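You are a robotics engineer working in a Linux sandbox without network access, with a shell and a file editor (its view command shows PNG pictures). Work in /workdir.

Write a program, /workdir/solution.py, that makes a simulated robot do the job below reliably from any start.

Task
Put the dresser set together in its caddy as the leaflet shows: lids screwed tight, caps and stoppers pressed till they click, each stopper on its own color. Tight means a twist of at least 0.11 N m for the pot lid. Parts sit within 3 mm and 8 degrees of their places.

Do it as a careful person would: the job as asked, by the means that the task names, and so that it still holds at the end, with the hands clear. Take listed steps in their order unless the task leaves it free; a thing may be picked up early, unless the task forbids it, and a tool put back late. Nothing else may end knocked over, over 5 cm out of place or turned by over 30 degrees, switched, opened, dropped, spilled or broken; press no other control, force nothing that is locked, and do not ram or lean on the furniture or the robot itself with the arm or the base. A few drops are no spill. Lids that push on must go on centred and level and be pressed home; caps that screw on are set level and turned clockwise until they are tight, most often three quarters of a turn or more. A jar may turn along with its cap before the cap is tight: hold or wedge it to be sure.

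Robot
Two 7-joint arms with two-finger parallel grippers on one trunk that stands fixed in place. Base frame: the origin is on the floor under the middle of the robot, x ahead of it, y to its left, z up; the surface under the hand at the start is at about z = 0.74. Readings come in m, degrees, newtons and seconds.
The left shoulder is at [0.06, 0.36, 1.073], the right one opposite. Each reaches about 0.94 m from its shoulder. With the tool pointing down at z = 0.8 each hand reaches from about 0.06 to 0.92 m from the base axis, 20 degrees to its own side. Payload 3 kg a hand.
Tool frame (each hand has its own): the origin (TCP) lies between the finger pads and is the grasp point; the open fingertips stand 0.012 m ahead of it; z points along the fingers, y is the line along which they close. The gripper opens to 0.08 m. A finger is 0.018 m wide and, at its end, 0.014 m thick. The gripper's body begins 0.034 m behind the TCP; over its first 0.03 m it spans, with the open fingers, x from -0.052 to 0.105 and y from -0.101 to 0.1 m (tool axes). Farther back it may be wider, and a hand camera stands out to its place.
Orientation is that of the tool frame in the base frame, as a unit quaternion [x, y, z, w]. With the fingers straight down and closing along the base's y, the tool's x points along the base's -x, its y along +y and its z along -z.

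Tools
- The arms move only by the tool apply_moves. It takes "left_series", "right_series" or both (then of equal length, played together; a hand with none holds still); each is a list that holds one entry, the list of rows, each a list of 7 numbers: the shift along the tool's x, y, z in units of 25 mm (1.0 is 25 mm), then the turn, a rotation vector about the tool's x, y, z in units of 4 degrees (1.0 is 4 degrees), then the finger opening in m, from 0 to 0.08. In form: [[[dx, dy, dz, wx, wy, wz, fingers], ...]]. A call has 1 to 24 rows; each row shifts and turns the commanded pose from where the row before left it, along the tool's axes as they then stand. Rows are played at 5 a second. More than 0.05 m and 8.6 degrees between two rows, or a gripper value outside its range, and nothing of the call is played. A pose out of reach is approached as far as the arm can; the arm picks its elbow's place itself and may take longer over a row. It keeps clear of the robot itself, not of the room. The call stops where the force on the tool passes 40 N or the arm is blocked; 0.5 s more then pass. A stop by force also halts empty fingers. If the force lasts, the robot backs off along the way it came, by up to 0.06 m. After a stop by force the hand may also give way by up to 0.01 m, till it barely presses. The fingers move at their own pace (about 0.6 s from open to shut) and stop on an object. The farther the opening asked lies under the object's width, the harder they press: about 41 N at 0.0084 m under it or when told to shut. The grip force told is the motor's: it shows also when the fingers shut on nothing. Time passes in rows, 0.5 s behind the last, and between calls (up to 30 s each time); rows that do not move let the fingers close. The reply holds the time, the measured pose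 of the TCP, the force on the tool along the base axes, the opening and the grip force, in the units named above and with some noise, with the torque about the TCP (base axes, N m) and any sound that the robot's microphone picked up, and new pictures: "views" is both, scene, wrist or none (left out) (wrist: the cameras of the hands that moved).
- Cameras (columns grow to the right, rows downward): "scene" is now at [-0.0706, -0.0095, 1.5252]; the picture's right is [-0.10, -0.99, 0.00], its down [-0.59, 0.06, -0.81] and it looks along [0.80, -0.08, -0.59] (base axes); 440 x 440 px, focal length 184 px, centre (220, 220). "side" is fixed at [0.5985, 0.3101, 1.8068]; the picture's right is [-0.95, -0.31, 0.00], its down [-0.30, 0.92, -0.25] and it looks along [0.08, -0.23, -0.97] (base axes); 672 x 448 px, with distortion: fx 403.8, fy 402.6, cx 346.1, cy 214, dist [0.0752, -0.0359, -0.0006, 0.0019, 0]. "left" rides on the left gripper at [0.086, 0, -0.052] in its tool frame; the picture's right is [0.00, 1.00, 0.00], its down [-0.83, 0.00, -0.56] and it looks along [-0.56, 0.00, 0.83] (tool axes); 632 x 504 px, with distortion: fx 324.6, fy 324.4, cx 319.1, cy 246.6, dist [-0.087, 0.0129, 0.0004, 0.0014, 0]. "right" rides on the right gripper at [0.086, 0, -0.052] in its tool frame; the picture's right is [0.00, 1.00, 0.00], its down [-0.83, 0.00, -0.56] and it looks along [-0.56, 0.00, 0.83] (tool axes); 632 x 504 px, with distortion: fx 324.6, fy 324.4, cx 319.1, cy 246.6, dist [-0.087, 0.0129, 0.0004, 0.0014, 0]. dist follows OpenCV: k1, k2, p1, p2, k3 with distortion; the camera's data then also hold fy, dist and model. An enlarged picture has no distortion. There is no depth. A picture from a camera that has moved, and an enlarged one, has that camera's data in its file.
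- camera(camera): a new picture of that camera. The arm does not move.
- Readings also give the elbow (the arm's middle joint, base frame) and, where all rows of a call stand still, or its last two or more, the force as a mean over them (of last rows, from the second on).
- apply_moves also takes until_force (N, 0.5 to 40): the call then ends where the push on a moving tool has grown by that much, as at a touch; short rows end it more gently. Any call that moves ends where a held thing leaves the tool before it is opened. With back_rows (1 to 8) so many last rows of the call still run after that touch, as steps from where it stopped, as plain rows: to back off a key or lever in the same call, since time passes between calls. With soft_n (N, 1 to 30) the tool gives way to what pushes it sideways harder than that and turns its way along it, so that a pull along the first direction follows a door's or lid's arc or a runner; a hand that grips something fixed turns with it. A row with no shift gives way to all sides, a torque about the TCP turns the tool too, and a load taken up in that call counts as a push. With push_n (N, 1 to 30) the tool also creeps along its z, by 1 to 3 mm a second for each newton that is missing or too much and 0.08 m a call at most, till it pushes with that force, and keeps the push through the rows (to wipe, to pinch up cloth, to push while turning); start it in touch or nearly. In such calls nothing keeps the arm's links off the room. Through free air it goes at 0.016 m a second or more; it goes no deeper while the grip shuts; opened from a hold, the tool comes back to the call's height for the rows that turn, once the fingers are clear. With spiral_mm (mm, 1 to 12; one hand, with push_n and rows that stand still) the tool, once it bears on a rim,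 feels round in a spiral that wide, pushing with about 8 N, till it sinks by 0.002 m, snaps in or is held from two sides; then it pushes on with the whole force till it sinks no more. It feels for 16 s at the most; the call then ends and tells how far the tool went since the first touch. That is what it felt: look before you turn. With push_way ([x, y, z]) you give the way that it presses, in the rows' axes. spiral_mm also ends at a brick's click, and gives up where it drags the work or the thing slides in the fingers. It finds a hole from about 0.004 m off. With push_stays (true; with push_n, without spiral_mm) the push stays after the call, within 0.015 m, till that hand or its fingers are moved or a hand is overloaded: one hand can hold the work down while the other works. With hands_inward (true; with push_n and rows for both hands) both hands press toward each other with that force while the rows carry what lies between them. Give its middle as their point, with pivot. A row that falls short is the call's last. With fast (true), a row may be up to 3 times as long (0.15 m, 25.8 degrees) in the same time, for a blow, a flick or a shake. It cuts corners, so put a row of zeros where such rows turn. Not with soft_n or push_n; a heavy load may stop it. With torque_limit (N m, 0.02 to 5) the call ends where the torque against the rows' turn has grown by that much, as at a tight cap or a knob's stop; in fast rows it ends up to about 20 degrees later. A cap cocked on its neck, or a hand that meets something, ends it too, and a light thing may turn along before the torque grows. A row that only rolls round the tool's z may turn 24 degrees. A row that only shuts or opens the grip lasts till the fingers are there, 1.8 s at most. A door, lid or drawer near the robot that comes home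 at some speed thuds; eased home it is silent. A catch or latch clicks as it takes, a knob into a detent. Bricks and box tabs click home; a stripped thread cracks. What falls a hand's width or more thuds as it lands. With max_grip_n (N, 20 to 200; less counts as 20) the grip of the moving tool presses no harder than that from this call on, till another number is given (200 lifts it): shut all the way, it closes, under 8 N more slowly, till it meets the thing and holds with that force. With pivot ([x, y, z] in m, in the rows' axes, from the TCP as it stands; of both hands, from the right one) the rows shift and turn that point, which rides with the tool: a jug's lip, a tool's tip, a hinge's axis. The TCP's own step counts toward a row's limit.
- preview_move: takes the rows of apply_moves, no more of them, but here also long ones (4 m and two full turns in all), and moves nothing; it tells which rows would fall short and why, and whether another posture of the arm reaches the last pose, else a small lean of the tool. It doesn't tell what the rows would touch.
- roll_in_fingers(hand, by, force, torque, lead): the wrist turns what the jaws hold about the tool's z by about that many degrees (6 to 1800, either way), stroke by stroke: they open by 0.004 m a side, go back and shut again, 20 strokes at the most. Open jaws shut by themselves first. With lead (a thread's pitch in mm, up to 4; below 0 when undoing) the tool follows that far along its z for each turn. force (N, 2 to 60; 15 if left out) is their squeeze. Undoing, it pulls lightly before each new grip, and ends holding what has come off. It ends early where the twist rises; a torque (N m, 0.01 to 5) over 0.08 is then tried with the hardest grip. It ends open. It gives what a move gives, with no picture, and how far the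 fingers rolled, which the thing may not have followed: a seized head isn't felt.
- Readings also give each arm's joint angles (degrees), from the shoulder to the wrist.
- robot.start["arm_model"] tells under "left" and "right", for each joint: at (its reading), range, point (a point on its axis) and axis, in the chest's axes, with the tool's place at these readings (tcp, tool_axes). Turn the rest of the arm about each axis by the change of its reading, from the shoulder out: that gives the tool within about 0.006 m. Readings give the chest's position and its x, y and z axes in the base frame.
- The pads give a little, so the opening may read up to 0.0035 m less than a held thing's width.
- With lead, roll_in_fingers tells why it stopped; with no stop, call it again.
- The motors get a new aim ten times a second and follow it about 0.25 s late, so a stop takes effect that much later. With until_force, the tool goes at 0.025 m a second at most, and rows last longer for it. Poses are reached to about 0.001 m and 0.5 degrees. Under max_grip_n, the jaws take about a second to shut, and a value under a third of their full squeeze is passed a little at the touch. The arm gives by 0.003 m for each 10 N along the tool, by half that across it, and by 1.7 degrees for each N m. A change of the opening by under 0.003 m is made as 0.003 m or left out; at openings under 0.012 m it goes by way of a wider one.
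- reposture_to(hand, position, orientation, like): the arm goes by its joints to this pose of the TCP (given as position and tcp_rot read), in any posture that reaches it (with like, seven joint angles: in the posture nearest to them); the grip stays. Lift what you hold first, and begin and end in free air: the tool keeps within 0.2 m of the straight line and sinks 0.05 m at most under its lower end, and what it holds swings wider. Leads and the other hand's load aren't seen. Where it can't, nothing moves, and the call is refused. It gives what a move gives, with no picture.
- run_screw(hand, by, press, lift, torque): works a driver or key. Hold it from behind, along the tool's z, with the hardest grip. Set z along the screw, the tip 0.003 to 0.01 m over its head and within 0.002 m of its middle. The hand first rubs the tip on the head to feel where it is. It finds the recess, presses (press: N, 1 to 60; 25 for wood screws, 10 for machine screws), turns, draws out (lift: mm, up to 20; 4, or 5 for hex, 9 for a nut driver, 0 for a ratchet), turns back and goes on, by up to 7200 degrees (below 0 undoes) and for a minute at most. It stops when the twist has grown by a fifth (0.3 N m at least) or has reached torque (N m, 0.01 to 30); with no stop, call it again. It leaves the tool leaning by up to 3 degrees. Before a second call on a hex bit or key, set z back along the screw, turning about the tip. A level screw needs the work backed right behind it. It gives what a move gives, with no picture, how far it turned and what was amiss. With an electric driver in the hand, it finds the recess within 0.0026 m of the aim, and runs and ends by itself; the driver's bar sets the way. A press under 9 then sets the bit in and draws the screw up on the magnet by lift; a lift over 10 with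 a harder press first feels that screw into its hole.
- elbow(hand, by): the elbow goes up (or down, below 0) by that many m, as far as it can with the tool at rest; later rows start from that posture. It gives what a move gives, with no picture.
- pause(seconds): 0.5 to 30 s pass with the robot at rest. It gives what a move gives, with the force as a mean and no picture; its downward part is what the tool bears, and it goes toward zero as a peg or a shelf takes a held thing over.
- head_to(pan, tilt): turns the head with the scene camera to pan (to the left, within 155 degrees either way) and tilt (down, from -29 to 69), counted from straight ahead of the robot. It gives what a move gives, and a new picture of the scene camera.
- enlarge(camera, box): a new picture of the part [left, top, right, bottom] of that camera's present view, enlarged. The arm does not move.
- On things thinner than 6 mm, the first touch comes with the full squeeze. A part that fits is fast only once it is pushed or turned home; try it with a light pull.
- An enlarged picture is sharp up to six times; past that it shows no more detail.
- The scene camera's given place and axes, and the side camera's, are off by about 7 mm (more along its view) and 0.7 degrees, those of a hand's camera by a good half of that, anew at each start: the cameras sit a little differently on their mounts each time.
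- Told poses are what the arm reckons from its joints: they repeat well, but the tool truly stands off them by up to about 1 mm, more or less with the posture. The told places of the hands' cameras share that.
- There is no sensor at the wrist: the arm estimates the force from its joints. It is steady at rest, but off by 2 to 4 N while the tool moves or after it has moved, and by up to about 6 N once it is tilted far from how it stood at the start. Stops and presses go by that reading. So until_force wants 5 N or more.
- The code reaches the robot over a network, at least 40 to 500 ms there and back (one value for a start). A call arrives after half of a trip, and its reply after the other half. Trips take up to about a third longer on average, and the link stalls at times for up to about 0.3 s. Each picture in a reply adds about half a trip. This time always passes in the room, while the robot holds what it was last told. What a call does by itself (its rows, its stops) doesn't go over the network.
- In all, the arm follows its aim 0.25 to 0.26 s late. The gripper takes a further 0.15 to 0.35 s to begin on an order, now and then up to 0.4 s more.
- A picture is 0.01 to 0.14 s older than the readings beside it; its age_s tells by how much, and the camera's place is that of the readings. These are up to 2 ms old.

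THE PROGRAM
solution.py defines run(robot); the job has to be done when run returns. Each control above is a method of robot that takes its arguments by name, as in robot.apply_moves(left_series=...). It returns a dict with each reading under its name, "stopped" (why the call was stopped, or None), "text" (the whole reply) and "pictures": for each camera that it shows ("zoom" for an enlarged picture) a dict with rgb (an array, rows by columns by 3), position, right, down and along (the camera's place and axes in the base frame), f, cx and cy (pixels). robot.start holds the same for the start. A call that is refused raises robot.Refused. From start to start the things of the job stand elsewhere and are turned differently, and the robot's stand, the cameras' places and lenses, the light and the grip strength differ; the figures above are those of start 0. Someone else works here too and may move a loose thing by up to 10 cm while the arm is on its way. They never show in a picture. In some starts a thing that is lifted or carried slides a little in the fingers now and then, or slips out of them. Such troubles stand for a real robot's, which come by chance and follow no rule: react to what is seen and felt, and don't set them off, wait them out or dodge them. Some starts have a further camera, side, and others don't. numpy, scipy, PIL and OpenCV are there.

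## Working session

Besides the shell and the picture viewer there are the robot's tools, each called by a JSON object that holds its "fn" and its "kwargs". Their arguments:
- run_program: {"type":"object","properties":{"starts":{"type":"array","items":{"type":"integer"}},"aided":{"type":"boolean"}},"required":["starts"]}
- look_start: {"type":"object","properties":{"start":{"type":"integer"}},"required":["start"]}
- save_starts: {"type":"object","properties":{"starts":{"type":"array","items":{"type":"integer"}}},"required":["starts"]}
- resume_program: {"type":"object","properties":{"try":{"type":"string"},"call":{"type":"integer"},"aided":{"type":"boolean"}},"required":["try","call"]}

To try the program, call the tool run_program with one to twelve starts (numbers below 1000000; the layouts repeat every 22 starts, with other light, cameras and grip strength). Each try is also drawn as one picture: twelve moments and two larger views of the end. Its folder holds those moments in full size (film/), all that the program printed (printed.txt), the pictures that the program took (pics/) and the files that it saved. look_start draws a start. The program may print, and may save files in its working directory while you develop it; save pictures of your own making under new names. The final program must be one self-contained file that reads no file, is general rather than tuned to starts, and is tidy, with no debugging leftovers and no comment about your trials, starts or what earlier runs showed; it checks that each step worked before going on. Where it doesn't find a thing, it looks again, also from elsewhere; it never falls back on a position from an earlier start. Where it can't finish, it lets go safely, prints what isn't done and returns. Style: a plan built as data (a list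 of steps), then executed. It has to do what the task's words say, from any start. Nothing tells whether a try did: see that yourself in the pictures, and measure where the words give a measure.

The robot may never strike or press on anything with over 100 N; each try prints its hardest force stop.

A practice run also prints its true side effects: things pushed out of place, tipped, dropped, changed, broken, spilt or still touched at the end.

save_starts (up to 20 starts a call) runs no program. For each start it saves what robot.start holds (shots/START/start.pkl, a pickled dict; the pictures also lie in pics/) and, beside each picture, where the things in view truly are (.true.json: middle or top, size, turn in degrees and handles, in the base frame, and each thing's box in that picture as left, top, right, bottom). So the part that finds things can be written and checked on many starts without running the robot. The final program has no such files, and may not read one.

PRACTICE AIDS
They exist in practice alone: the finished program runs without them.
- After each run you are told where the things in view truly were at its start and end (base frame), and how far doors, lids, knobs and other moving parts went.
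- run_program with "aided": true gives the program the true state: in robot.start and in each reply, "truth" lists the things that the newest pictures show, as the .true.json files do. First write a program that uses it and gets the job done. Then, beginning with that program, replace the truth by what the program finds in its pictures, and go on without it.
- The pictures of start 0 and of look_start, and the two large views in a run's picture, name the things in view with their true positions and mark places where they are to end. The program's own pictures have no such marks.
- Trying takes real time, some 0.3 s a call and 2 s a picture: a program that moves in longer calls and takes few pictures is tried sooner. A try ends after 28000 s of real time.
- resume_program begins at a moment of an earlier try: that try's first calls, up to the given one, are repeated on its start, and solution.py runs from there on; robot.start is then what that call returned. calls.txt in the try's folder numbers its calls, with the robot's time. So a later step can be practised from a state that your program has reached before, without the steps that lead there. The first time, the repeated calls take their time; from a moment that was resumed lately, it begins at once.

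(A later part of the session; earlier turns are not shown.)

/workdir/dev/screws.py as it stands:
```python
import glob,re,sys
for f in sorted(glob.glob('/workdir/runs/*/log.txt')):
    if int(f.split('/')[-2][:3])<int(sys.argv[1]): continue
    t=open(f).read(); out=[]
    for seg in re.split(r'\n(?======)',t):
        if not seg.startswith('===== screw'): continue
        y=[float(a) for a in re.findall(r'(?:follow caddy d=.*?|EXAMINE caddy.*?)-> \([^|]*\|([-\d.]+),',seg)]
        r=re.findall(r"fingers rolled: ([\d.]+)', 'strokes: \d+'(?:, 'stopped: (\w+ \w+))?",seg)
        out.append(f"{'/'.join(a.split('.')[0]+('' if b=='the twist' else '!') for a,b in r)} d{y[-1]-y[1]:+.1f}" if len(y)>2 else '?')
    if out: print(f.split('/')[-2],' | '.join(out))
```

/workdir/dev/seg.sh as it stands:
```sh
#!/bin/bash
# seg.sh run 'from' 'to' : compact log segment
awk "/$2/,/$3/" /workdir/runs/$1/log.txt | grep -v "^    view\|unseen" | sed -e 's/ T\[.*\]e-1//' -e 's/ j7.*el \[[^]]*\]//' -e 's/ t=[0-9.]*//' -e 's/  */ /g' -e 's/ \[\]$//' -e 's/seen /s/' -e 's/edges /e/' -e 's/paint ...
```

{"fn": "run_program", "kwargs": {"starts": [33,34,35,36,37,38,39,40,41,42,43]}}

```text
start 33: the program ran to its end; ended at 902 s after 315 calls; force stops 0; side effects: none; picture: runs/029_start33/film.png
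truly, at the start (base frame, m): dresser caddy middle [0.773, -0.048, 0.764], turned -84.0 degrees; scent bottle middle [0.782, 0.296, 0.775], turned -59.0 degrees; scent bottle middle [0.745, 0.402, 0.775], turned -79.0 degrees; scent bottle middle [0.888, 0.233, 0.775], turned -88.0 degrees; cream pot middle [0.71, 0.263, 0.76], turned -94.0 degrees; open lipstick middle [0.634, -0.178, 0.773], turned -90.0 degrees; cream pot middle [0.612, 0.225, 0.76], turned -99.0 degrees; open lipstick middle [0.634, -0.222, 0.773], turned -90.0 degrees; bottle stopper middle [0.575, -0.294, 0.765], turned -90.0 degrees; bottle stopper middle [0.574, -0.194, 0.765], turned -90.0 degrees; bottle stopper middle [0.574, -0.244, 0.765], turned -90.0 degrees; pot lid middle [0.816, -0.267, 0.748], turned -110.0 degrees; lipstick cap middle [0.634, -0.266, 0.763], turned -90.0 degrees; pot lid middle [0.752, -0.355, 0.748], turned -74.0 degrees; lipstick cap middle [0.635, -0.31, 0.763], turned -90.0 degrees; stopper board middle [0.604, -0.244, 0.748], turned -90.0 degrees
truly, at the end (base frame, m): dresser caddy middle [0.773, -0.049, 0.764], turned -84.0 degrees; scent bottle middle [0.797, 0.039, 0.783], turned -84.0 degrees; scent bottle middle [0.806, -0.045, 0.783], turned -171.0 degrees; scent bottle middle [0.815, -0.129, 0.783], turned -84.0 degrees; cream pot middle [0.747, -0.144, 0.768], turned -84.0 degrees; open lipstick middle [0.735, -0.03, 0.777], turned -99.0 degrees; cream pot middle [0.728, 0.039, 0.768], turned -82.0 degrees; open lipstick middle [0.74, -0.074, 0.777], turned -69.0 degrees; bottle stopper middle [0.797, 0.039, 0.828], turned -8.0 degrees; bottle stopper middle [0.806, -0.045, 0.828], turned 20.0 degrees; bottle stopper middle [0.815, -0.129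, 0.828], turned -23.0 degrees; pot lid middle [0.728, 0.039, 0.787], turned 93.0 degrees; lipstick cap middle [0.735, -0.03, 0.795], turned -9.0 degrees; pot lid middle [0.747, -0.144, 0.787], turned 128.0 degrees; lipstick cap middle [0.74, -0.074, 0.795], turned -29.0 degrees; stopper board middle [0.604, -0.244, 0.748], turned -90.0 degrees

start 34: the program ran to its end; ended at 786 s after 304 calls; force stops 0; side effects: none; picture: runs/029_start34/film.png
truly, at the start (base frame, m): dresser caddy middle [0.783, -0.038, 0.764], turned -80.0 degrees; scent bottle middle [0.764, 0.333, 0.775], turned -109.0 degrees; scent bottle middle [0.945, 0.323, 0.775], turned -108.0 degrees; scent bottle middle [0.925, 0.11, 0.775], turned -110.0 degrees; cream pot middle [0.771, 0.206, 0.76], turned -63.0 degrees; open lipstick middle [0.719, -0.257, 0.773], turned -93.0 degrees; cream pot middle [0.605, 0.272, 0.76], turned -80.0 degrees; open lipstick middle [0.717, -0.3, 0.773], turned -93.0 degrees; bottle stopper middle [0.653, -0.369, 0.765], turned -93.0 degrees; bottle stopper middle [0.659, -0.269, 0.765], turned -93.0 degrees; bottle stopper middle [0.656, -0.319, 0.765], turned -93.0 degrees; pot lid middle [0.889, -0.263, 0.748], turned -91.0 degrees; lipstick cap middle [0.714, -0.344, 0.763], turned -93.0 degrees; pot lid middle [0.829, -0.39, 0.748], turned -84.0 degrees; lipstick cap middle [0.712, -0.388, 0.763], turned -93.0 degrees; stopper board middle [0.686, -0.321, 0.748], turned -93.0 degrees
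truly, at the end (base frame, m): dresser caddy middle [0.783, -0.038, 0.764], turned -80.0 degrees; scent bottle middle [0.8, 0.052, 0.783], turned -170.0 degrees; scent bottle middle [0.816, -0.032, 0.783], turned -112.0 degrees; scent bottle middle [0.831, -0.114, 0.783], turned -80.0 degrees; cream pot middle [0.731, 0.046, 0.768], turned -79.0 degrees; open lipstick middle [0.744, -0.022, 0.777], turned -100.0 degrees; cream pot middle [0.764, -0.134, 0.768], turned -168.0 degrees; open lipstick middle [0.752, -0.066, 0.777], turned -65.0 degrees; bottle stopper middle [0.8, 0.052, 0.828], turned -4.0 degrees; bottle stopper middle [0.816, -0.032, 0.828], turned -168.0 degrees; bottle stopper middle [0.831, -0.114, 0.828], turned 25.0 degrees; pot lid middle [0.731, 0.046, 0.787], turned 101.0 degrees; lipstick cap middle [0.744, -0.022, 0.795], turned -50.0 degrees; pot lid middle [0.764, -0.134, 0.787], turned 128.0 degrees; lipstick cap middle [0.752, -0.066, 0.795], turned -65.0 degrees; stopper board middle [0.686, -0.321, 0.748], turned -93.0 degrees

start 35: the program ran to its end; ended at 852 s after 311 calls; force stops 0; side effects: none; picture: runs/029_start35/film.png
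truly, at the start (base frame, m): dresser caddy middle [0.789, -0.038, 0.764], turned -100.0 degrees; scent bottle middle [0.768, 0.315, 0.775], turned -103.0 degrees; scent bottle middle [0.914, 0.361, 0.775], turned -98.0 degrees; scent bottle middle [0.828, 0.216, 0.775], turned -109.0 degrees; cream pot middle [0.585, 0.172, 0.76], turned -76.0 degrees; open lipstick middle [0.697, -0.236, 0.773], turned -75.0 degrees; cream pot middle [0.577, 0.311, 0.76], turned -81.0 degrees; open lipstick middle [0.709, -0.279, 0.773], turned -75.0 degrees; bottle stopper middle [0.669, -0.364, 0.765], turned -75.0 degrees; bottle stopper middle [0.643, -0.267, 0.765], turned -75.0 degrees; bottle stopper middle [0.656, -0.316, 0.765], turned -75.0 degrees; pot lid middle [0.886, -0.256, 0.748], turned -56.0 degrees; lipstick cap middle [0.72, -0.321, 0.763], turned -75.0 degrees; pot lid middle [0.836, -0.337, 0.748], turned -84.0 degrees; lipstick cap middle [0.732, -0.364, 0.763], turned -75.0 degrees; stopper board middle [0.685, -0.308, 0.748], turned -75.0 degrees
truly, at the end (base frame, m): dresser caddy middle [0.789, -0.038, 0.764], turned -100.0 degrees; scent bottle middle [0.837, 0.04, 0.783], turned 170.0 degrees; scent bottle middle [0.822, -0.044, 0.783], turned -138.0 degrees; scent bottle middle [0.806, -0.127, 0.783], turned 80.0 degrees; cream pot middle [0.738, -0.123, 0.768], turned -100.0 degrees; open lipstick middle [0.757, -0.01, 0.777], turned 49.0 degrees; cream pot middle [0.769, 0.059, 0.768], turned -10.0 degrees; open lipstick middle [0.75, -0.054, 0.777], turned 156.0 degrees; bottle stopper middle [0.837, 0.04, 0.828], turned 6.0 degrees; bottle stopper middle [0.822, -0.044, 0.828], turned 50.0 degrees; bottle stopper middle [0.806, -0.127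, 0.828], turned -54.0 degrees; pot lid middle [0.769, 0.059, 0.787], turned 129.0 degrees; lipstick cap middle [0.757, -0.01, 0.795], turned -55.0 degrees; pot lid middle [0.738, -0.123, 0.787], turned 116.0 degrees; lipstick cap middle [0.75, -0.054, 0.795], turned -69.0 degrees; stopper board middle [0.685, -0.308, 0.748], turned -75.0 degrees

start 36: the program ran to its end; ended at 830 s after 295 calls; force stops 0; side effects: none; picture: runs/029_start36/film.png
truly, at the start (base frame, m): dresser caddy middle [0.746, -0.009, 0.764], turned -118.0 degrees; scent bottle middle [0.77, 0.22, 0.775], turned -118.0 degrees; scent bottle middle [0.712, 0.411, 0.775], turned -51.0 degrees; scent bottle middle [0.865, 0.212, 0.775], turned -102.0 degrees; cream pot middle [0.598, 0.198, 0.76], turned -100.0 degrees; open lipstick middle [0.684, -0.27, 0.773], turned -100.0 degrees; cream pot middle [0.687, 0.251, 0.76], turned -70.0 degrees; open lipstick middle [0.676, -0.313, 0.773], turned -100.0 degrees; bottle stopper middle [0.604, -0.373, 0.765], turned -100.0 degrees; bottle stopper middle [0.622, -0.275, 0.765], turned -100.0 degrees; bottle stopper middle [0.613, -0.324, 0.765], turned -100.0 degrees; pot lid middle [0.759, -0.213, 0.748], turned -126.0 degrees; lipstick cap middle [0.668, -0.356, 0.763], turned -100.0 degrees; pot lid middle [0.919, -0.353, 0.748], turned -112.0 degrees; lipstick cap middle [0.66, -0.4, 0.763], turned -100.0 degrees; stopper board middle [0.642, -0.329, 0.748], turned -100.0 degrees
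truly, at the end (base frame, m): dresser caddy middle [0.744, -0.008, 0.764], turned -119.0 degrees; scent bottle middle [0.815, 0.049, 0.783], turned -29.0 degrees; scent bottle middle [0.774, -0.024, 0.783], turned 28.0 degrees; scent bottle middle [0.732, -0.098, 0.783], turned -119.0 degrees; cream pot middle [0.668, -0.071, 0.768], turned -118.0 degrees; open lipstick middle [0.724, 0.029, 0.777], turned -134.0 degrees; cream pot middle [0.758, 0.09, 0.768], turned -119.0 degrees; open lipstick middle [0.703, -0.009, 0.777], turned -104.0 degrees; bottle stopper middle [0.815, 0.049, 0.828], turned 1.0 degrees; bottle stopper middle [0.774, -0.024, 0.828], turned -14.0 degrees; bottle stopper middle [0.732, -0.098, 0.828], turned -91.0 degrees; pot lid middle [0.668, -0.071, 0.787], turned 72.0 degrees; lipstick cap middle [0.724, 0.029, 0.795], turned -14.0 degrees; pot lid middle [0.758, 0.09, 0.787], turned 69.0 degrees; lipstick cap middle [0.703, -0.009, 0.795], turned -75.0 degrees; stopper board middle [0.642, -0.329, 0.748], turned -100.0 degrees

start 37: the program ran to its end; ended at 1049 s after 398 calls; force stops 0; side effects: none; picture: runs/029_start37/film.png
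truly, at the start (base frame, m): dresser caddy middle [0.774, 0.016, 0.764], turned -106.0 degrees; scent bottle middle [0.751, 0.312, 0.775], turned -121.0 degrees; scent bottle middle [0.859, 0.41, 0.775], turned -90.0 degrees; scent bottle middle [0.945, 0.206, 0.775], turned -95.0 degrees; cream pot middle [0.616, 0.223, 0.76], turned -102.0 degrees; open lipstick middle [0.744, -0.201, 0.773], turned -98.0 degrees; cream pot middle [0.658, 0.314, 0.76], turned -88.0 degrees; open lipstick middle [0.738, -0.245, 0.773], turned -98.0 degrees; bottle stopper middle [0.668, -0.307, 0.765], turned -98.0 degrees; bottle stopper middle [0.683, -0.209, 0.765], turned -98.0 degrees; bottle stopper middle [0.675, -0.258, 0.765], turned -98.0 degrees; pot lid middle [0.888, -0.182, 0.748], turned -60.0 degrees; lipstick cap middle [0.732, -0.288, 0.763], turned -98.0 degrees; pot lid middle [0.819, -0.342, 0.748], turned -91.0 degrees; lipstick cap middle [0.725, -0.332, 0.763], turned -98.0 degrees; stopper board middle [0.705, -0.262, 0.748], turned -98.0 degrees
truly, at the end (base frame, m): dresser caddy middle [0.782, 0.008, 0.764], turned -115.0 degrees; scent bottle middle [0.848, 0.071, 0.783], turned 155.0 degrees; scent bottle middle [0.813, -0.006, 0.783], turned -21.0 degrees; scent bottle middle [0.778, -0.083, 0.783], turned -115.0 degrees; cream pot middle [0.711, -0.061, 0.768], turned -115.0 degrees; open lipstick middle [0.759, 0.042, 0.777], turned 20.0 degrees; cream pot middle [0.788, 0.106, 0.768], turned -115.0 degrees; open lipstick middle [0.741, 0.003, 0.777], turned 141.0 degrees; bottle stopper middle [0.848, 0.071, 0.828], turned -114.0 degrees; bottle stopper middle [0.813, -0.006, 0.828], turned -51.0 degrees; bottle stopper middle [0.778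, -0.083, 0.828], turned -85.0 degrees; pot lid middle [0.788, 0.106, 0.787], turned 140.0 degrees; lipstick cap middle [0.759, 0.042, 0.795], turned -54.0 degrees; pot lid middle [0.711, -0.061, 0.787], turned 109.0 degrees; lipstick cap middle [0.741, 0.003, 0.795], turned -24.0 degrees

start 38: the program ran to its end; ended at 822 s after 298 calls; force stops 0; side effects: none; picture: runs/029_start38/film.png
truly, at the start (base frame, m): dresser caddy middle [0.764, 0.026, 0.764], turned -90.0 degrees; scent bottle middle [0.777, 0.338, 0.775], turned -69.0 degrees; scent bottle middle [0.936, 0.39, 0.775], turned -56.0 degrees; scent bottle middle [0.902, 0.224, 0.775], turned -61.0 degrees; cream pot middle [0.588, 0.21, 0.76], turned -102.0 degrees; open lipstick middle [0.674, -0.217, 0.773], turned -64.0 degrees; cream pot middle [0.774, 0.239, 0.76], turned -57.0 degrees; open lipstick middle [0.693, -0.257, 0.773], turned -64.0 degrees; bottle stopper middle [0.67, -0.348, 0.765], turned -64.0 degrees; bottle stopper middle [0.627, -0.258, 0.765], turned -64.0 degrees; bottle stopper middle [0.649, -0.303, 0.765], turned -64.0 degrees; pot lid middle [0.803, -0.27, 0.748], turned -95.0 degrees; lipstick cap middle [0.712, -0.297, 0.763], turned -64.0 degrees; pot lid middle [0.854, -0.34, 0.748], turned -82.0 degrees; lipstick cap middle [0.731, -0.336, 0.763], turned -64.0 degrees; stopper board middle [0.676, -0.29, 0.748], turned -64.0 degrees
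truly, at the end (base frame, m): dresser caddy middle [0.765, 0.026, 0.764], turned -90.0 degrees; scent bottle middle [0.798, 0.11, 0.783], turned -90.0 degrees; scent bottle middle [0.798, 0.025, 0.783], turned -38.0 degrees; scent bottle middle [0.798, -0.06, 0.783], turned -90.0 degrees; cream pot middle [0.728, -0.066, 0.768], turned -91.0 degrees; open lipstick middle [0.729, 0.047, 0.777], turned 47.0 degrees; cream pot middle [0.729, 0.118, 0.768], turned -90.0 degrees; open lipstick middle [0.729, 0.004, 0.777], turned -178.0 degrees; bottle stopper middle [0.798, 0.11, 0.828], turned 17.0 degrees; bottle stopper middle [0.798, 0.025, 0.828], turned -165.0 degrees; bottle stopper middle [0.798, -0.06, 0.828], turned -10.0 degrees; pot lid middle [0.728, -0.066, 0.787], turned 100.0 degrees; lipstick cap middle [0.729, 0.047, 0.795], turned -44.0 degrees; pot lid middle [0.729, 0.118, 0.787], turned 113.0 degrees; lipstick cap middle [0.729, 0.004, 0.795], turned 0.0 degrees; stopper board middle [0.676, -0.29, 0.748], turned -64.0 degrees

start 39: the program ran to its end; ended at 829 s after 320 calls; force stops 0; side effects: none; picture: runs/029_start39/film.png
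truly, at the start (base frame, m): dresser caddy middle [0.777, -0.047, 0.764], turned -104.0 degrees; scent bottle middle [0.883, 0.328, 0.775], turned -70.0 degrees; scent bottle middle [0.926, 0.259, 0.775], turned -115.0 degrees; scent bottle middle [0.769, 0.154, 0.775], turned -114.0 degrees; cream pot middle [0.635, 0.262, 0.76], turned -117.0 degrees; open lipstick middle [0.652, -0.248, 0.773], turned -97.0 degrees; cream pot middle [0.793, 0.383, 0.76], turned -130.0 degrees; open lipstick middle [0.647, -0.292, 0.773], turned -97.0 degrees; bottle stopper middle [0.579, -0.357, 0.765], turned -97.0 degrees; bottle stopper middle [0.59, -0.257, 0.765], turned -97.0 degrees; bottle stopper middle [0.585, -0.307, 0.765], turned -97.0 degrees; pot lid middle [0.722, -0.263, 0.748], turned -101.0 degrees; lipstick cap middle [0.642, -0.336, 0.763], turned -97.0 degrees; pot lid middle [0.834, -0.361, 0.748], turned -76.0 degrees; lipstick cap middle [0.637, -0.38, 0.763], turned -97.0 degrees; stopper board middle [0.614, -0.311, 0.748], turned -97.0 degrees
truly, at the end (base frame, m): dresser caddy middle [0.778, -0.047, 0.764], turned -104.0 degrees; scent bottle middle [0.83, 0.028, 0.783], turned -104.0 degrees; scent bottle middle [0.81, -0.054, 0.783], turned -129.0 degrees; scent bottle middle [0.789, -0.136, 0.783], turned -104.0 degrees; cream pot middle [0.72, -0.127, 0.768], turned 75.0 degrees; open lipstick middle [0.748, -0.016, 0.777], turned -117.0 degrees; cream pot middle [0.765, 0.052, 0.768], turned 166.0 degrees; open lipstick middle [0.738, -0.059, 0.777], turned -92.0 degrees; bottle stopper middle [0.83, 0.028, 0.828], turned 1.0 degrees; bottle stopper middle [0.81, -0.054, 0.828], turned 15.0 degrees; bottle stopper middle [0.789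, -0.136, 0.828], turned -36.0 degrees; pot lid middle [0.72, -0.127, 0.787], turned 94.0 degrees; lipstick cap middle [0.748, -0.016, 0.795], turned -7.0 degrees; pot lid middle [0.765, 0.052, 0.787], turned 120.0 degrees; lipstick cap middle [0.738, -0.059, 0.795], turned -58.0 degrees; stopper board middle [0.614, -0.311, 0.748], turned -97.0 degrees

start 40: the program ran to its end; ended at 868 s after 339 calls; force stops 1, the hardest at 40 N; side effects: none; picture: runs/029_start40/film.png
truly, at the start (base frame, m): dresser caddy middle [0.756, -0.042, 0.764], turned -80.0 degrees; scent bottle middle [0.869, 0.218, 0.775], turned -79.0 degrees; scent bottle middle [0.883, 0.331, 0.775], turned -86.0 degrees; scent bottle middle [0.754, 0.185, 0.775], turned -117.0 degrees; cream pot middle [0.677, 0.177, 0.76], turned -105.0 degrees; open lipstick middle [0.733, -0.252, 0.773], turned -80.0 degrees; cream pot middle [0.709, 0.283, 0.76], turned -109.0 degrees; open lipstick middle [0.741, -0.296, 0.773], turned -80.0 degrees; bottle stopper middle [0.694, -0.377, 0.765], turned -80.0 degrees; bottle stopper middle [0.677, -0.278, 0.765], turned -80.0 degrees; bottle stopper middle [0.685, -0.327, 0.765], turned -80.0 degrees; pot lid middle [0.865, -0.24, 0.748], turned -102.0 degrees; lipstick cap middle [0.748, -0.339, 0.763], turned -80.0 degrees; pot lid middle [0.828, -0.358, 0.748], turned -109.0 degrees; lipstick cap middle [0.756, -0.382, 0.763], turned -80.0 degrees; stopper board middle [0.715, -0.322, 0.748], turned -80.0 degrees
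truly, at the end (base frame, m): dresser caddy middle [0.756, -0.042, 0.764], turned -80.0 degrees; scent bottle middle [0.774, 0.047, 0.783], turned -80.0 degrees; scent bottle middle [0.789, -0.036, 0.783], turned -101.0 degrees; scent bottle middle [0.804, -0.119, 0.783], turned -80.0 degrees; cream pot middle [0.704, 0.042, 0.768], turned -81.0 degrees; open lipstick middle [0.717, -0.026, 0.777], turned -95.0 degrees; cream pot middle [0.736, -0.139, 0.768], turned -78.0 degrees; open lipstick middle [0.725, -0.07, 0.777], turned -66.0 degrees; bottle stopper middle [0.774, 0.047, 0.828], turned -155.0 degrees; bottle stopper middle [0.789, -0.036, 0.828], turned -5.0 degrees; bottle stopper middle [0.804, -0.119, 0.828], turned -64.0 degrees; pot lid middle [0.704, 0.042, 0.787], turned 117.0 degrees; lipstick cap middle [0.717, -0.026, 0.795], turned -35.0 degrees; pot lid middle [0.736, -0.139, 0.787], turned 100.0 degrees; lipstick cap middle [0.725, -0.07, 0.795], turned -49.0 degrees; stopper board middle [0.715, -0.322, 0.748], turned -80.0 degrees

start 41: the program ran to its end; ended at 826 s after 315 calls; force stops 1, the hardest at 40 N; side effects: none; picture: runs/029_start41/film.png
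truly, at the start (base frame, m): dresser caddy middle [0.768, -0.036, 0.764], turned -67.0 degrees; scent bottle middle [0.881, 0.331, 0.775], turned -95.0 degrees; scent bottle middle [0.875, 0.42, 0.775], turned -100.0 degrees; scent bottle middle [0.877, 0.191, 0.775], turned -76.0 degrees; cream pot middle [0.8, 0.176, 0.76], turned -124.0 degrees; open lipstick middle [0.676, -0.252, 0.773], turned -62.0 degrees; cream pot middle [0.754, 0.301, 0.76], turned -128.0 degrees; open lipstick middle [0.696, -0.291, 0.773], turned -62.0 degrees; bottle stopper middle [0.676, -0.383, 0.765], turned -62.0 degrees; bottle stopper middle [0.63, -0.294, 0.765], turned -62.0 degrees; bottle stopper middle [0.653, -0.339, 0.765], turned -62.0 degrees; pot lid middle [0.817, -0.246, 0.748], turned -115.0 degrees; lipstick cap middle [0.716, -0.33, 0.763], turned -62.0 degrees; pot lid middle [0.811, -0.376, 0.748], turned -102.0 degrees; lipstick cap middle [0.737, -0.369, 0.763], turned -62.0 degrees; stopper board middle [0.68, -0.325, 0.748], turned -62.0 degrees
truly, at the end (base frame, m): dresser caddy middle [0.759, -0.044, 0.764], turned -75.0 degrees; scent bottle middle [0.77, 0.047, 0.783], turned -75.0 degrees; scent bottle middle [0.791, -0.034, 0.783], turned -144.0 degrees; scent bottle middle [0.813, -0.117, 0.783], turned -75.0 degrees; cream pot middle [0.701, 0.036, 0.768], turned -163.0 degrees; open lipstick middle [0.719, -0.033, 0.777], turned -45.0 degrees; cream pot middle [0.749, -0.142, 0.768], turned -164.0 degrees; open lipstick middle [0.731, -0.074, 0.777], turned -45.0 degrees; bottle stopper middle [0.77, 0.047, 0.828], turned -151.0 degrees; bottle stopper middle [0.791, -0.035, 0.828], turned 1.0 degrees; bottle stopper middle [0.813,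 -0.117, 0.828], turned -1.0 degrees; pot lid middle [0.701, 0.036, 0.787], turned 82.0 degrees; lipstick cap middle [0.719, -0.033, 0.795], turned -15.0 degrees; pot lid middle [0.749, -0.142, 0.787], turned 94.0 degrees; lipstick cap middle [0.731, -0.074, 0.795], turned 7.0 degrees; stopper board middle [0.68, -0.325, 0.748], turned -62.0 degrees

start 42: the program ran to its end; ended at 820 s after 330 calls; force stops 0; side effects: none; picture: runs/029_start42/film.png
truly, at the start (base frame, m): dresser caddy middle [0.759, -0.022, 0.764], turned -77.0 degrees; scent bottle middle [0.803, 0.257, 0.775], turned -84.0 degrees; scent bottle middle [0.745, 0.423, 0.775], turned -126.0 degrees; scent bottle middle [0.785, 0.172, 0.775], turned -94.0 degrees; cream pot middle [0.612, 0.115, 0.76], turned -77.0 degrees; open lipstick middle [0.723, -0.298, 0.773], turned -78.0 degrees; cream pot middle [0.647, 0.355, 0.76], turned -122.0 degrees; open lipstick middle [0.732, -0.341, 0.773], turned -78.0 degrees; bottle stopper middle [0.689, -0.424, 0.765], turned -78.0 degrees; bottle stopper middle [0.668, -0.326, 0.765], turned -78.0 degrees; bottle stopper middle [0.678, -0.375, 0.765], turned -78.0 degrees; pot lid middle [0.881, -0.275, 0.748], turned -119.0 degrees; lipstick cap middle [0.742, -0.384, 0.763], turned -78.0 degrees; pot lid middle [0.842, -0.378, 0.748], turned -71.0 degrees; lipstick cap middle [0.751, -0.427, 0.763], turned -78.0 degrees; stopper board middle [0.708, -0.369, 0.748], turned -78.0 degrees
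truly, at the end (base frame, m): dresser caddy middle [0.759, -0.023, 0.764], turned -77.0 degrees; scent bottle middle [0.773, 0.068, 0.783], turned -77.0 degrees; scent bottle middle [0.792, -0.015, 0.783], turned 119.0 degrees; scent bottle middle [0.811, -0.099, 0.783], turned -78.0 degrees; cream pot middle [0.704, 0.059, 0.768], turned -77.0 degrees; open lipstick middle [0.719, -0.009, 0.777], turned -92.0 degrees; cream pot middle [0.745, -0.12, 0.768], turned -77.0 degrees; open lipstick middle [0.73, -0.052, 0.777], turned -62.0 degrees; bottle stopper middle [0.773, 0.068, 0.828], turned 58.0 degrees; bottle stopper middle [0.792, -0.015, 0.828], turned -138.0 degrees; bottle stopper middle [0.811, -0.099, 0.828], turned 12.0 degrees; pot lid middle [0.704, 0.059, 0.787], turned 67.0 degrees; lipstick cap middle [0.719, -0.009, 0.795], turned -32.0 degrees; pot lid middle [0.745, -0.12, 0.787], turned 137.0 degrees; lipstick cap middle [0.73, -0.052, 0.795], turned 57.0 degrees; stopper board middle [0.708, -0.369, 0.748], turned -77.0 degrees

start 43: the program ran to its end; ended at 712 s after 290 calls; force stops 0; side effects: none; picture: runs/029_start43/film.png
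truly, at the start (base frame, m): dresser caddy middle [0.741, 0.007, 0.764], turned -82.0 degrees; scent bottle middle [0.855, 0.301, 0.775], turned -106.0 degrees; scent bottle middle [0.845, 0.411, 0.775], turned -73.0 degrees; scent bottle middle [0.788, 0.228, 0.775], turned -124.0 degrees; cream pot middle [0.619, 0.251, 0.76], turned -65.0 degrees; open lipstick middle [0.754, -0.274, 0.773], turned -116.0 degrees; cream pot middle [0.706, 0.223, 0.76], turned -84.0 degrees; open lipstick middle [0.735, -0.313, 0.773], turned -116.0 degrees; bottle stopper middle [0.649, -0.352, 0.765], turned -116.0 degrees; bottle stopper middle [0.693, -0.262, 0.765], turned -116.0 degrees; bottle stopper middle [0.671, -0.307, 0.765], turned -116.0 degrees; pot lid middle [0.853, -0.185, 0.748], turned -99.0 degrees; lipstick cap middle [0.715, -0.353, 0.763], turned -116.0 degrees; pot lid middle [0.916, -0.265, 0.748], turned -85.0 degrees; lipstick cap middle [0.696, -0.393, 0.763], turned -116.0 degrees; stopper board middle [0.698, -0.32, 0.748], turned -116.0 degrees
truly, at the end (base frame, m): dresser caddy middle [0.742, 0.007, 0.764], turned -83.0 degrees; scent bottle middle [0.766, 0.095, 0.783], turned -83.0 degrees; scent bottle middle [0.776, 0.011, 0.783], turned -96.0 degrees; scent bottle middle [0.785, -0.072, 0.783], turned -83.0 degrees; cream pot middle [0.717, -0.088, 0.768], turned 97.0 degrees; open lipstick middle [0.704, 0.026, 0.777], turned -114.0 degrees; cream pot middle [0.695, 0.094, 0.768], turned -83.0 degrees; open lipstick middle [0.709, -0.019, 0.777], turned -158.0 degrees; bottle stopper middle [0.766, 0.095, 0.828], turned -7.0 degrees; bottle stopper middle [0.776, 0.011, 0.828], turned -23.0 degrees; bottle stopper middle [0.785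, -0.072, 0.828], turned -99.0 degrees; pot lid middle [0.695, 0.094, 0.787], turned 103.0 degrees; lipstick cap middle [0.704, 0.026, 0.795], turned 6.0 degrees; pot lid middle [0.717, -0.088, 0.787], turned 71.0 degrees; lipstick cap middle [0.709, -0.019, 0.795], turned -69.0 degrees; stopper board middle [0.698, -0.32, 0.748], turned -116.0 degrees
```

```bash
cd /workdir; grep -n "MISHAP" runs/029_start*/log.txt | cut -c1-160; cat runs/029_start*/printed.txt; python dev/screws.py 29; grep -n "passed\|40 N\|force on the tool" runs/029_start4[01]/log.txt | cut -c1-420; grep -c SLID runs/029_start*/log.txt
```

```text
runs/029_start33/log.txt:287:  MISHAP [142] v55 the blue bottle isn't where it was
runs/029_start37/log.txt:246:  MISHAP [121] v48 the green bottle stuck on its way down
runs/029_start37/log.txt:265:  MISHAP [130] v50 the green bottle stuck on its way down
runs/029_start37/log.txt:284:  MISHAP [139] v52 the green bottle stuck on its way down
runs/029_start37/log.txt:346:  MISHAP [173] v62 the blue bottle slipped out of the fingers
runs/029_start40/log.txt:264:  MISHAP [128] v51 the green bottle stuck on its way down
runs/029_start40/log.txt:293:  MISHAP [141] v55 the green bottle stuck on its way down
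runs/029_start40/log.txt:364:  MISHAP [172] v66 the pink bottle isn't where it was
runs/029_start42/log.txt:96:  MISHAP [56] v26 the left lid slipped out of the fingers
runs/029_start42/log.txt:117:  MISHAP [65] v31 the left lid isn't where it was
029_start33 493/9/2 d+0.0 | 504/14/1 d-0.6
029_start34 518/10/2 d+0.0 | 495/10/2 d+0.0
029_start35 483/10/2 d-0.1 | 514/14/1 d+0.0
029_start36 483/15/2 d-1.4 | 497/10/2 d-0.1
029_start37 503/9/1 d-1.9 | 504/9/2 d-7.3
029_start38 493/10/6 d+0.0 | 485/10/2 d-0.5
029_start39 518/15/2 d-0.1 | 515/10/2 d+0.0
029_start40 499/10/6 d+0.0 | 504/9/2 d+0.0
029_start41 497/14/2 d-6.8 | 494/9/2 d-0.3
029_start42 503/9/2 d+0.2 | 491/14/2 d+0.0
029_start43 493/10/6 d-0.6 | 503/14/2 d-0.8
runs/029_start40/log.txt:291:    [140] t=467.1 right (801.4,-109.1,834.5|-95.2,152.1) F[ 0.  -1.8  1.1] T[ 0.6 -1.6  0.4]e-1 g17.3/18.7 j7 -75.2 el [ 37.5  -36.   115.99] ['the right tool went since the first touch: [-0.0031, 0.0028, 0.0]', 'stopped in row 8 (right hand): the force on the tool passed its limit at 40 N (the readings are from after the stop); the commanded pose is now the measured one']
runs/029_start41/log.txt:43:    [30] t=91.4 left (700.2,34.8,776.2|112.2,179.6) F[-1.   0.   1.5] T[ 0.6 -0.2  0.9]e-1 g43.9/18.9 j7 -18.9 el [ 37.19  32.31 116.31] ['stopped in row 12 (left hand): the force on the tool passed its limit at 40 N (the readings are from after the stop); the commanded pose is now the measured one']
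runs/029_start33/log.txt:0
runs/029_start34/log.txt:2
runs/029_start35/log.txt:0
runs/029_start36/log.txt:0
runs/029_start37/log.txt:4
runs/029_start38/log.txt:0
runs/029_start39/log.txt:2
runs/029_start40/log.txt:13
runs/029_start41/log.txt:4
runs/029_start42/log.txt:0
runs/029_start43/log.txt:0
```

View /workdir/runs/029_start37/film.png

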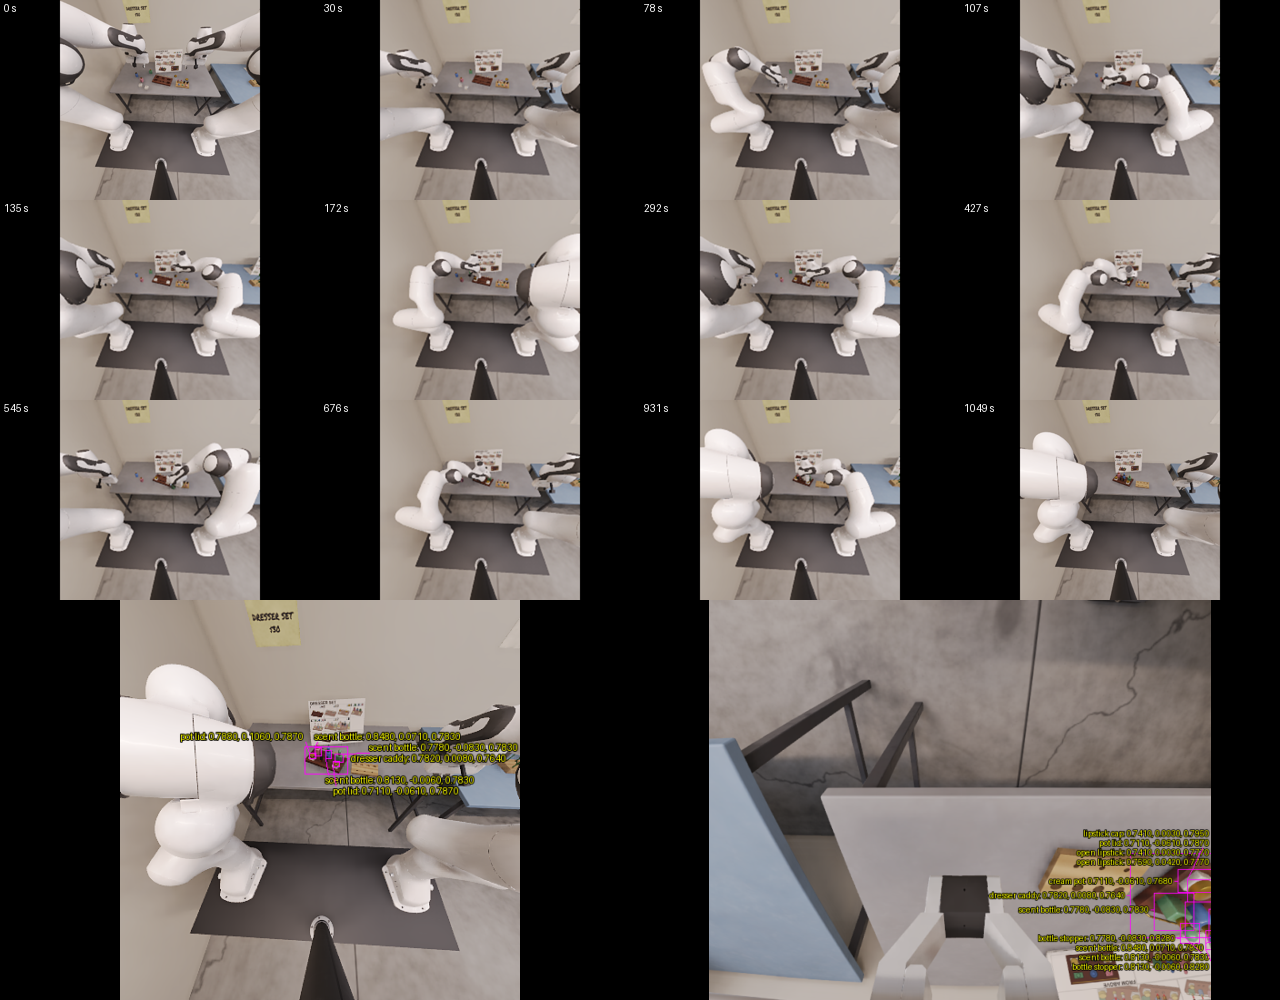

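```bash
cd /workdir; W=200 dev/seg.sh 029_start37 '===== set green bottle .10' '===== set blue bottle' | head -120
```

```text
===== set green bottle [105]
 ROUTE green bottle left cost 16.9 h 75 w 19.0 pick (936.6,196.3,815.2|7.0,140.0) place (776.7,-83.4,823.5|-9.6,140.0) goal (776.7,-83.4,748.3|65.4,0.0) last True 0.5s
 [106] right (400.0,-503.6,1002.2|180.0,179.9) F[-1.8 0.5 -1.3] g63.4/0.1
 [107] left (936.1,195.5,944.0|6.6,139.9) F[1. 0.5 1.8] g26.8/0.2
 [108] left (936.4,195.9,873.8|6.6,139.9) F[0.6 0.5 2.3] g26.8/0.0
 follow green bottle d=[ 8.16 10.04 0. ] -> (944.7,206.4,740.0|84.1,0.0) s0.98 e0.32 p0.36
 [109] left (944.1,206.0,833.3|9.5,140.1) F[ 0.5 -0.4 2.7] g26.8/0.0
 [110] left (943.9,206.2,832.7|9.4,140.2) F[0.6 0.2 2.4] g26.8/0.0
 follow green bottle d=[-0.05 0.05 0. ] -> (944.7,206.4,740.0|84.3,0.0) s0.88 e0.82 p0.34
 [111] left (944.1,205.9,814.9|9.4,140.2) F[ 1.3 -0.4 1.6] g26.8/0.1
 [112] left (944.2,205.7,815.4|9.4,140.1) F[ 1.3 -0.1 1.5] g18.0/18.0
 [113] left (943.8,206.1,836.5|9.4,140.1) F[ 0.9 -0.4 -0.4] g18.0/18.1
 [114] left (776.4,-83.8,864.0|-9.3,140.2) F[0.3 0.5 0.3] g17.7/18.6
 held d=[-0.04 -0.37 0.05] rot=[ 0.1 -0.24 0.53] -> (776.9,-83.2,788.5|65.3,0.6) s0.62 e0.83 p0.26 
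 follow caddy d=[ 0.05 -0.06 -0.21] -> (782.0,7.6,740.1|-114.5,0.0) s0.54 e0.89 p0.86
 [115] left (776.4,-83.2,843.5|-8.9,140.0) F[ 0.7 -0.1 1.3] g17.7/18.4
 [116] left (776.5,-83.2,843.9|-8.9,140.0) F[0.8 0. 1.3] g17.7/18.2
 held d=[-0.13 -0.44 0.05] rot=[ 0.17 -0.31 0.61] -> (776.9,-83.2,768.4|65.4,0.3) s0.62 e0.81 p0.29 
 follow caddy d=[0.03 0.05 0.03] -> (782.1,7.6,740.1|-114.4,0.0) s0.47 e0.93 p0.85
 [117] left (776.5,-83.0,837.2|-8.4,140.0) F[0.6 0.1 3.2] g17.5/18.3 ['stopped in row 7 (left hand): UF']
 LOWERED green bottle d=[-0.05 -0.23 13.53] F=[0.6 0.1 3.2] touch
 [118] left (776.5,-83.1,837.1|-8.2,139.9) F[-0.2 0.8 7.8] g17.5/18.6
 [119] left (776.5,-83.1,837.1|-8.1,139.6) F[1.2 0.1 3.1] g17.5/18.8 ['stopped in row 4 (left hand): UF']
 [120] left (779.1,-81.6,834.2|-9.1,139.6) F[ 0. -2. 7.9] g17.4/17.9 ['the left tool went since the first touch: [0.0027, 0.0013, -0.0032]']
 [121] left (778.8,-81.4,834.2|-10.3,139.7) F[ 0.5 -1.2 2.6] g17.4/17.4 ['stopped in row 4 (left hand): UF']
 MISHAP [121] v48 the green bottle stuck on its way down
 [122] left (778.3,-80.7,888.8|-10.5,139.7) F[ 0.9 -0.5 -0.5] g17.4/17.5
===== set green bottle [122]
 ROUTE green bottle left cost 4.3 h 76 w 17.4 pick (778.3,-80.7,888.8|-10.5,139.7) place (776.2,-83.2,823.7|-8.6,139.8) goal (776.9,-83.4,748.1|65.6,0.0) last True 0.0s
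 [123] left (776.7,-82.9,863.6|-8.6,139.8) F[ 1. 0.9 -1. ] g17.4/17.6
 held d=[-0.85 -0.16 -5.25] rot=[-0.01 -7.52 0.01] -> (769.1,-82.0,791.9|66.1,7.2) s0.40 e0.58 p0.22 SLID
 follow caddy d=[ 0.18 -0.01 -0.12] -> (782.2,7.6,740.0|-114.4,0.0) s0.55 e0.92 p0.88
 [124] left (775.6,-83.3,840.2|-9.4,132.8) F[1. 0.4 1. ] g17.4/17.4
 [125] left (775.5,-83.3,840.1|-9.3,132.9) F[1.1 0.4 0.8] g17.4/17.7
 held d=[-0.69 -0.18 -5. ] rot=[ 0.01 -7.09 0.11] -> (777.1,-83.4,768.0|65.5,0.3) s0.41 e0.68 p0.30 SLID
 follow caddy d=[-0.32 -0.23 -0.03] -> (781.9,7.4,740.0|-114.5,0.0) s0.42 e0.92 p0.84
 [126] left (775.4,-83.7,834.6|-9.3,132.9) F[0.4 0.1 1. ] g17.4/17.7 ['stopped in row 6 (left hand): UF']
 LOWERED green bottle d=[ 0.18 -0.32 14.49] F=[0.4 0.1 1. ] touch
 [127] left (775.3,-83.7,834.6|-9.2,132.7) F[-1.1 1.7 7.1] g17.4/17.8
 [128] left (775.2,-83.7,834.6|-9.2,132.7) F[0.2 0.5 1.3] g17.4/17.1 ['stopped in row 4 (left hand): UF']
 [129] left (778.9,-82.7,834.2|-6.4,132.5) F[ 0. -2. 8.1] g17.4/18.1 ['the left tool went since the first touch: [0.004, 0.001, -0.0002]']
 [130] left (778.5,-82.6,834.1|-6.3,132.3) F[ 0.8 -0.7 1.8] g17.4/17.9 ['stopped in row 4 (left hand): UF']
 MISHAP [130] v50 the green bottle stuck on its way down
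 [131] left (779.9,-80.5,889.7|-6.1,132.8) F[ 1. -0.6 -0.6] g17.4/17.3
===== set green bottle [131]
 ROUTE green bottle left cost 4.5 h 72 w 17.4 pick (779.9,-80.5,889.7|-6.1,132.8) place (775.4,-83.3,820.1|-9.2,133.0) goal (776.7,-83.6,748.0|65.5,0.0) last True 0.0s
 [132] left (776.1,-83.1,858.8|-9.5,133.0) F[ 0.8 -0.3 -0.9] g17.4/17.6
 held d=[-0.71 -0.1 -6. ] rot=[-0.03 -8.3 0.06] -> (776.1,-83.1,787.4|65.4,1.1) s0.44 e0.74 p0.27 SLID
 follow caddy d=[0.32 0.04 0.13] -> (782.2,7.4,740.1|-114.5,0.0) s0.49 e0.89 p0.88
 [133] left (775.2,-83.2,840.3|-9.8,132.0) F[1.1 0.1 0.9] g17.4/17.2
 [134] left (775.2,-83.0,840.4|-9.7,132.0) F[1.2 0.2 0.9] g17.4/17.7
 held d=[-0.65 -0.13 -5.93] rot=[-0.02 -8.16 0.13] -> (776.6,-82.8,769.0|65.3,0.4) s0.43 e0.71 p0.26 SLID
 follow caddy d=[-0.23 0.36 0.03] -> (782.0,7.8,740.2|-114.4,0.0) s0.37 e0.93 p0.83
 [135] left (774.6,-83.9,833.7|-9.7,132.0) F[1.2 0.2 1.1] g17.4/17.3 ['stopped in row 7 (left hand): UF']
 LOWERED green bottle d=[-0.91 -0.51 14.11] F=[1.2 0.2 1.1] touch
 [136] left (774.4,-83.8,833.7|-9.4,131.7) F[-0.3 1.6 7. ] g17.4/17.8
 [137] left (774.1,-83.8,833.7|-9.4,131.6) F[1. 0.2 0.6] g17.4/18.1 ['stopped in row 4 (left hand): UF']
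 [138] left (772.2,-84.2,833.1|-6.3,131.8) F[0.9 0.9 5.5] g17.5/17.2 ['the left tool went since the first touch: [-0.0024, -0.0005, -0.0006]']
 [139] left (771.8,-84.1,833.0|-6.3,131.7) F[1. 0.3 1.2] g17.4/17.4 ['stopped in row 4 (left hand): UF']
 MISHAP [139] v52 the green bottle stuck on its way down
 [140] left (771.8,-84.6,887.1|-5.9,132.2) F[ 1.4 -0.1 -0.8] g17.4/17.8
 [141] left (604.1,-124.6,840.9|-5.8,132.1) F[1.9 0.1 0.9] g17.4/17.5
 [142] left (605.0,-124.9,812.7|-5.8,132.1) F[0.7 0.2 2.3] g17.4/17.9 ['stopped in row 12 (left hand): UF']
 [143] left (604.1,-125.3,812.4|-5.8,132.1) F[ 0.9 -0.5 2.2] g25.3/0.1
 [144] left (604.3,-124.3,867.0|-5.9,132.2) F[ 1.1 -0.3 -0.4] g25.3/0.0
 [145] left (604.6,-124.3,867.8|-5.8,132.1) F[ 1.2 -0.4 -0.4] g0.0/15.3
 [146] left (434.4,404.6,997.7|149.8,172.2) F[ 0.9 -1.1 1.2] g0.0/16.0
 [147] left (401.7,504.6,1001.9|179.9,179.9) F[0.8 0.8 0.5] g0.0/15.9
 [148] right (584.5,-122.4,913.9|-180.0,179.8) F[-0.9 -0.1 -1.8] g80.0/0.0
 [149] right (669.0,-127.7,904.6|0.1,165.2) F[-0.3 0.2 -1.1] g80.0/0.1
 [150] right (669.0,-127.6,904.5|-0.0,165.2) F[-0.6 -0.2 -1.1] g80.0/0.1
 [151] right (627.4,-144.9,913.9|177.8,166.6) F[-2.4 1.1 -1. ] g80.0/0.1
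 [152] right (608.2,-153.2,913.8|89.9,162.0) F[-1.9 1.3 -1.3] g80.0/0.1
 EXAMINE green bottle v53 at (606.2,-125.2,741.3|68.8,0.2) -> (610.3,-126.4,740.0|62.4,0.0) s1.00 e0.91 p0.74 7.1s
===== set green bottle [152]
 ROUTE green bottle right cost 0.4 h 45 w 50.0 pick (610.3,-126.4,785.0|152.4,180.0) place (776.9,-83.2,793.2|155.6,180.0) goal (776.9,-83.2,748.2|65.6,0.0) last True 0.0s
 [153] right (610.1,-126.4,875.4|152.3,179.7) F[-1.4 0.1 -1.4] g58.0/0.1
 follow green bottle d=[ 0.06 -0.34 0. ] -> (610.3,-126.7,740.0|62.1,0.0) s1.00 e0.91 p0.86
 [154] right (610.2,-126.4,831.7|152.2,179.8) F[-1.5 1.8 -1.3] g58.0/0.0
 [155] right (610.2,-126.5,831.6|152.2,179.8) F[-1.4 1.8 -1.5] g58.0/0.0
 follow green bottle d=[ 0.52 -0.03 0. ] -> (610.9,-126.7,740.0|62.3,0.0) s1.00 e0.98 p0.91
 [156] right (610.8,-126.8,784.4|152.2,179.7) F[-1.9 -1.3 -1. ] g58.0/0.1
 [157] right (611.3,-126.7,784.5|152.2,179.7) F[-2.2 -0.9 -0.6] g49.9/19.2
 [158] right (611.5,-126.8,805.3|152.2,179.7) F[-2.1 0. -2.4] g49.9/19.6
 [159] right (777.6,-83.3,831.5|155.4,179.4) F[-2.1 1. -2.6] g49.9/18.9
 held d=[ 0.34 -0.26 -0.28] rot=[-0.01 0.05 0.08] -> (776.8,-83.0,787.3|65.4,0.2) s0.80 e0.96 p0.86 
 follow caddy d=[-0.12 -0.27 -0. ] -> (781.9,7.5,740.2|-114.5,0.0) s0.42 e0.93 p0.91
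 [160] right (776.9,-83.3,812.1|155.7,179.8) F[-1.5 0.5 -2.9] g49.9/18.5
 [161] right (777.0,-83.3,812.2|155.7,179.8) F[-1.1 0.5 -2.9] g49.9/18.9
 held d=[ 0.21 -0.28 -0.24] rot=[-0.01 -0.02 0.05] -> (776.3,-83.4,767.9|65.7,0.1) s0.80 e0.96 p0.79 
 follow caddy d=[-0.15 0.21 -0.26] -> (781.7,7.7,739.9|-114.5,0.0) s0.33 e0.92 p0.87
 [162] right (777.7,-83.5,792.4|155.7,179.8) F[-0.6 -0.1 -1.5] g49.9/18.6 ['stopped in row 12 (right hand): UF']
 LOWERED green bottle d=[ 0.5 -0.26 0.23] F=[-0.6 -0.1 -1.5] touch
 [163] right (777.7,-83.5,792.4|155.7,179.8) F[-0.2 -0.1 -1.7] g58.0/0.1
 [164] right (777.1,-83.5,847.5|155.7,179.8) F[-1.1 0.2 -1.5] g58.0/0.1
 [165] right (777.0,-83.3,847.0|155.7,179.8) F[-1. 0.4 -0.7] g58.0/0.0
 follow caddy d=[ 0.07 -0.12 0.14] -> (781.8,7.6,740.0|-114.6,0.0) s0.41 e0.92 p0.90
 HEIGHT green bottle (84.7,33.2,8.2|-180.0,0.0) s0.79 e0.89 p0.73
===== set blue bottle [165]
```

```bash
cd /workdir; sed -n 22,50p runs/029_start41/log.txt | grep -v "^    view\|unseen" | sed -e 's/ T\[.*\]e-1//' -e 's/ j7.*el \[[^]]*\]//' | cut -c1-200
```

```text
    [21] t=74.0 left (801.1,176.9,875.4|146.9,179.8) F[-0.3 -0.4  0.4] g52.0/0.1 []
      follow left pot d=[-0.41 -0.45  0.  ] -> (800.6,176.1,740.0|-33.9,0.0) seen 1.00 edges 0.84 paint 0.56
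      follow green bottle d=[-0.48 -0.01  0.  ] -> (877.3,191.2,740.0|104.6,0.0) seen 0.89 edges 0.90 paint 0.92
    [22] t=76.1 left (800.8,175.3,801.8|146.4,179.7) F[-1.1  0.3  1. ] g52.0/0.1 []
    [23] t=77.0 left (800.7,175.4,801.6|146.4,179.7) F[-1.1  0.3  0.8] g52.0/0.1 []
      follow left pot d=[-0.15 -0.23  0.  ] -> (800.5,175.9,740.0|-34.2,0.0) seen 1.00 edges 0.90 paint 0.41
    [24] t=79.4 left (800.6,176.2,767.7|145.4,179.8) F[-0.1  0.   1.2] g52.0/0.0 []
    [25] t=80.9 left (800.6,176.2,767.8|145.4,179.8) F[ 0.2 -0.2  1.1] g43.9/18.7 []
    [26] t=82.2 left (800.3,176.1,787.7|145.4,179.8) F[ 0.9 -0.2  0.4] g43.9/18.5 []
    [27] t=85.0 left (700.4,34.8,815.2|112.2,179.7) F[-0.6 -0.3 -0.5] g43.9/18.6 []
      held d=[ 0.01  0.31 -0.21] rot=[0.05 0.29 0.17] -> (700.7,35.0,787.6|-67.6,0.4) seen 0.87 edges 0.95 paint 0.02 
      follow caddy d=[ 0.49 -0.35 -0.03] -> (768.7,-36.6,740.0|-67.7,0.0) seen 0.63 edges 0.96 paint 0.52
    [28] t=86.8 left (700.3,34.8,795.2|112.2,179.8) F[-1.5 -1.5  0. ] g43.9/18.7 []
    [29] t=87.7 left (700.5,35.1,795.6|112.2,179.6) F[-1.3 -0.9 -0.6] g43.9/18.8 []
      held d=[-0.13  0.33 -0.16] rot=[0.03 0.25 0.16] -> (700.9,35.0,768.0|-67.6,0.2) seen 0.87 edges 0.93 paint 0.01 
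      follow caddy d=[ 0.09  0.2  -0.06] -> (768.8,-36.4,739.9|-67.7,0.0) seen 0.65 edges 0.83 paint 0.38
    [30] t=91.4 left (700.2,34.8,776.2|112.2,179.6) F[-1.   0.   1.5] g43.9/18.9 ['stopped in row 12 (left hand): the force on the tool passed its limit at 40 N (the readings are from after the stop);
  LOWERED left pot d=[-0.08 -0.44  0.65] F=[-1.   0.   1.5] touch
    [31] t=93.0 left (700.2,34.6,776.2|112.2,179.6) F[ 0.1 -0.2  0.8] g51.9/0.1 []
    [32] t=94.7 left (700.0,35.0,830.6|112.2,179.6) F[-0.3 -0.2  1.8] g51.9/0.1 []
    [33] t=95.7 left (700.1,34.8,830.5|112.2,179.6) F[-0.3 -0.4  1.9] g51.9/0.1 []
      follow caddy d=[-0.38 -0.04  0.17] -> (768.4,-36.5,740.1|-67.7,0.0) seen 0.77 edges 0.97 paint 0.67
  HEIGHT left pot (-91.5,-36.2,7.9|0.0,0.0) seen 0.84 edges 0.91 paint 0.26
```

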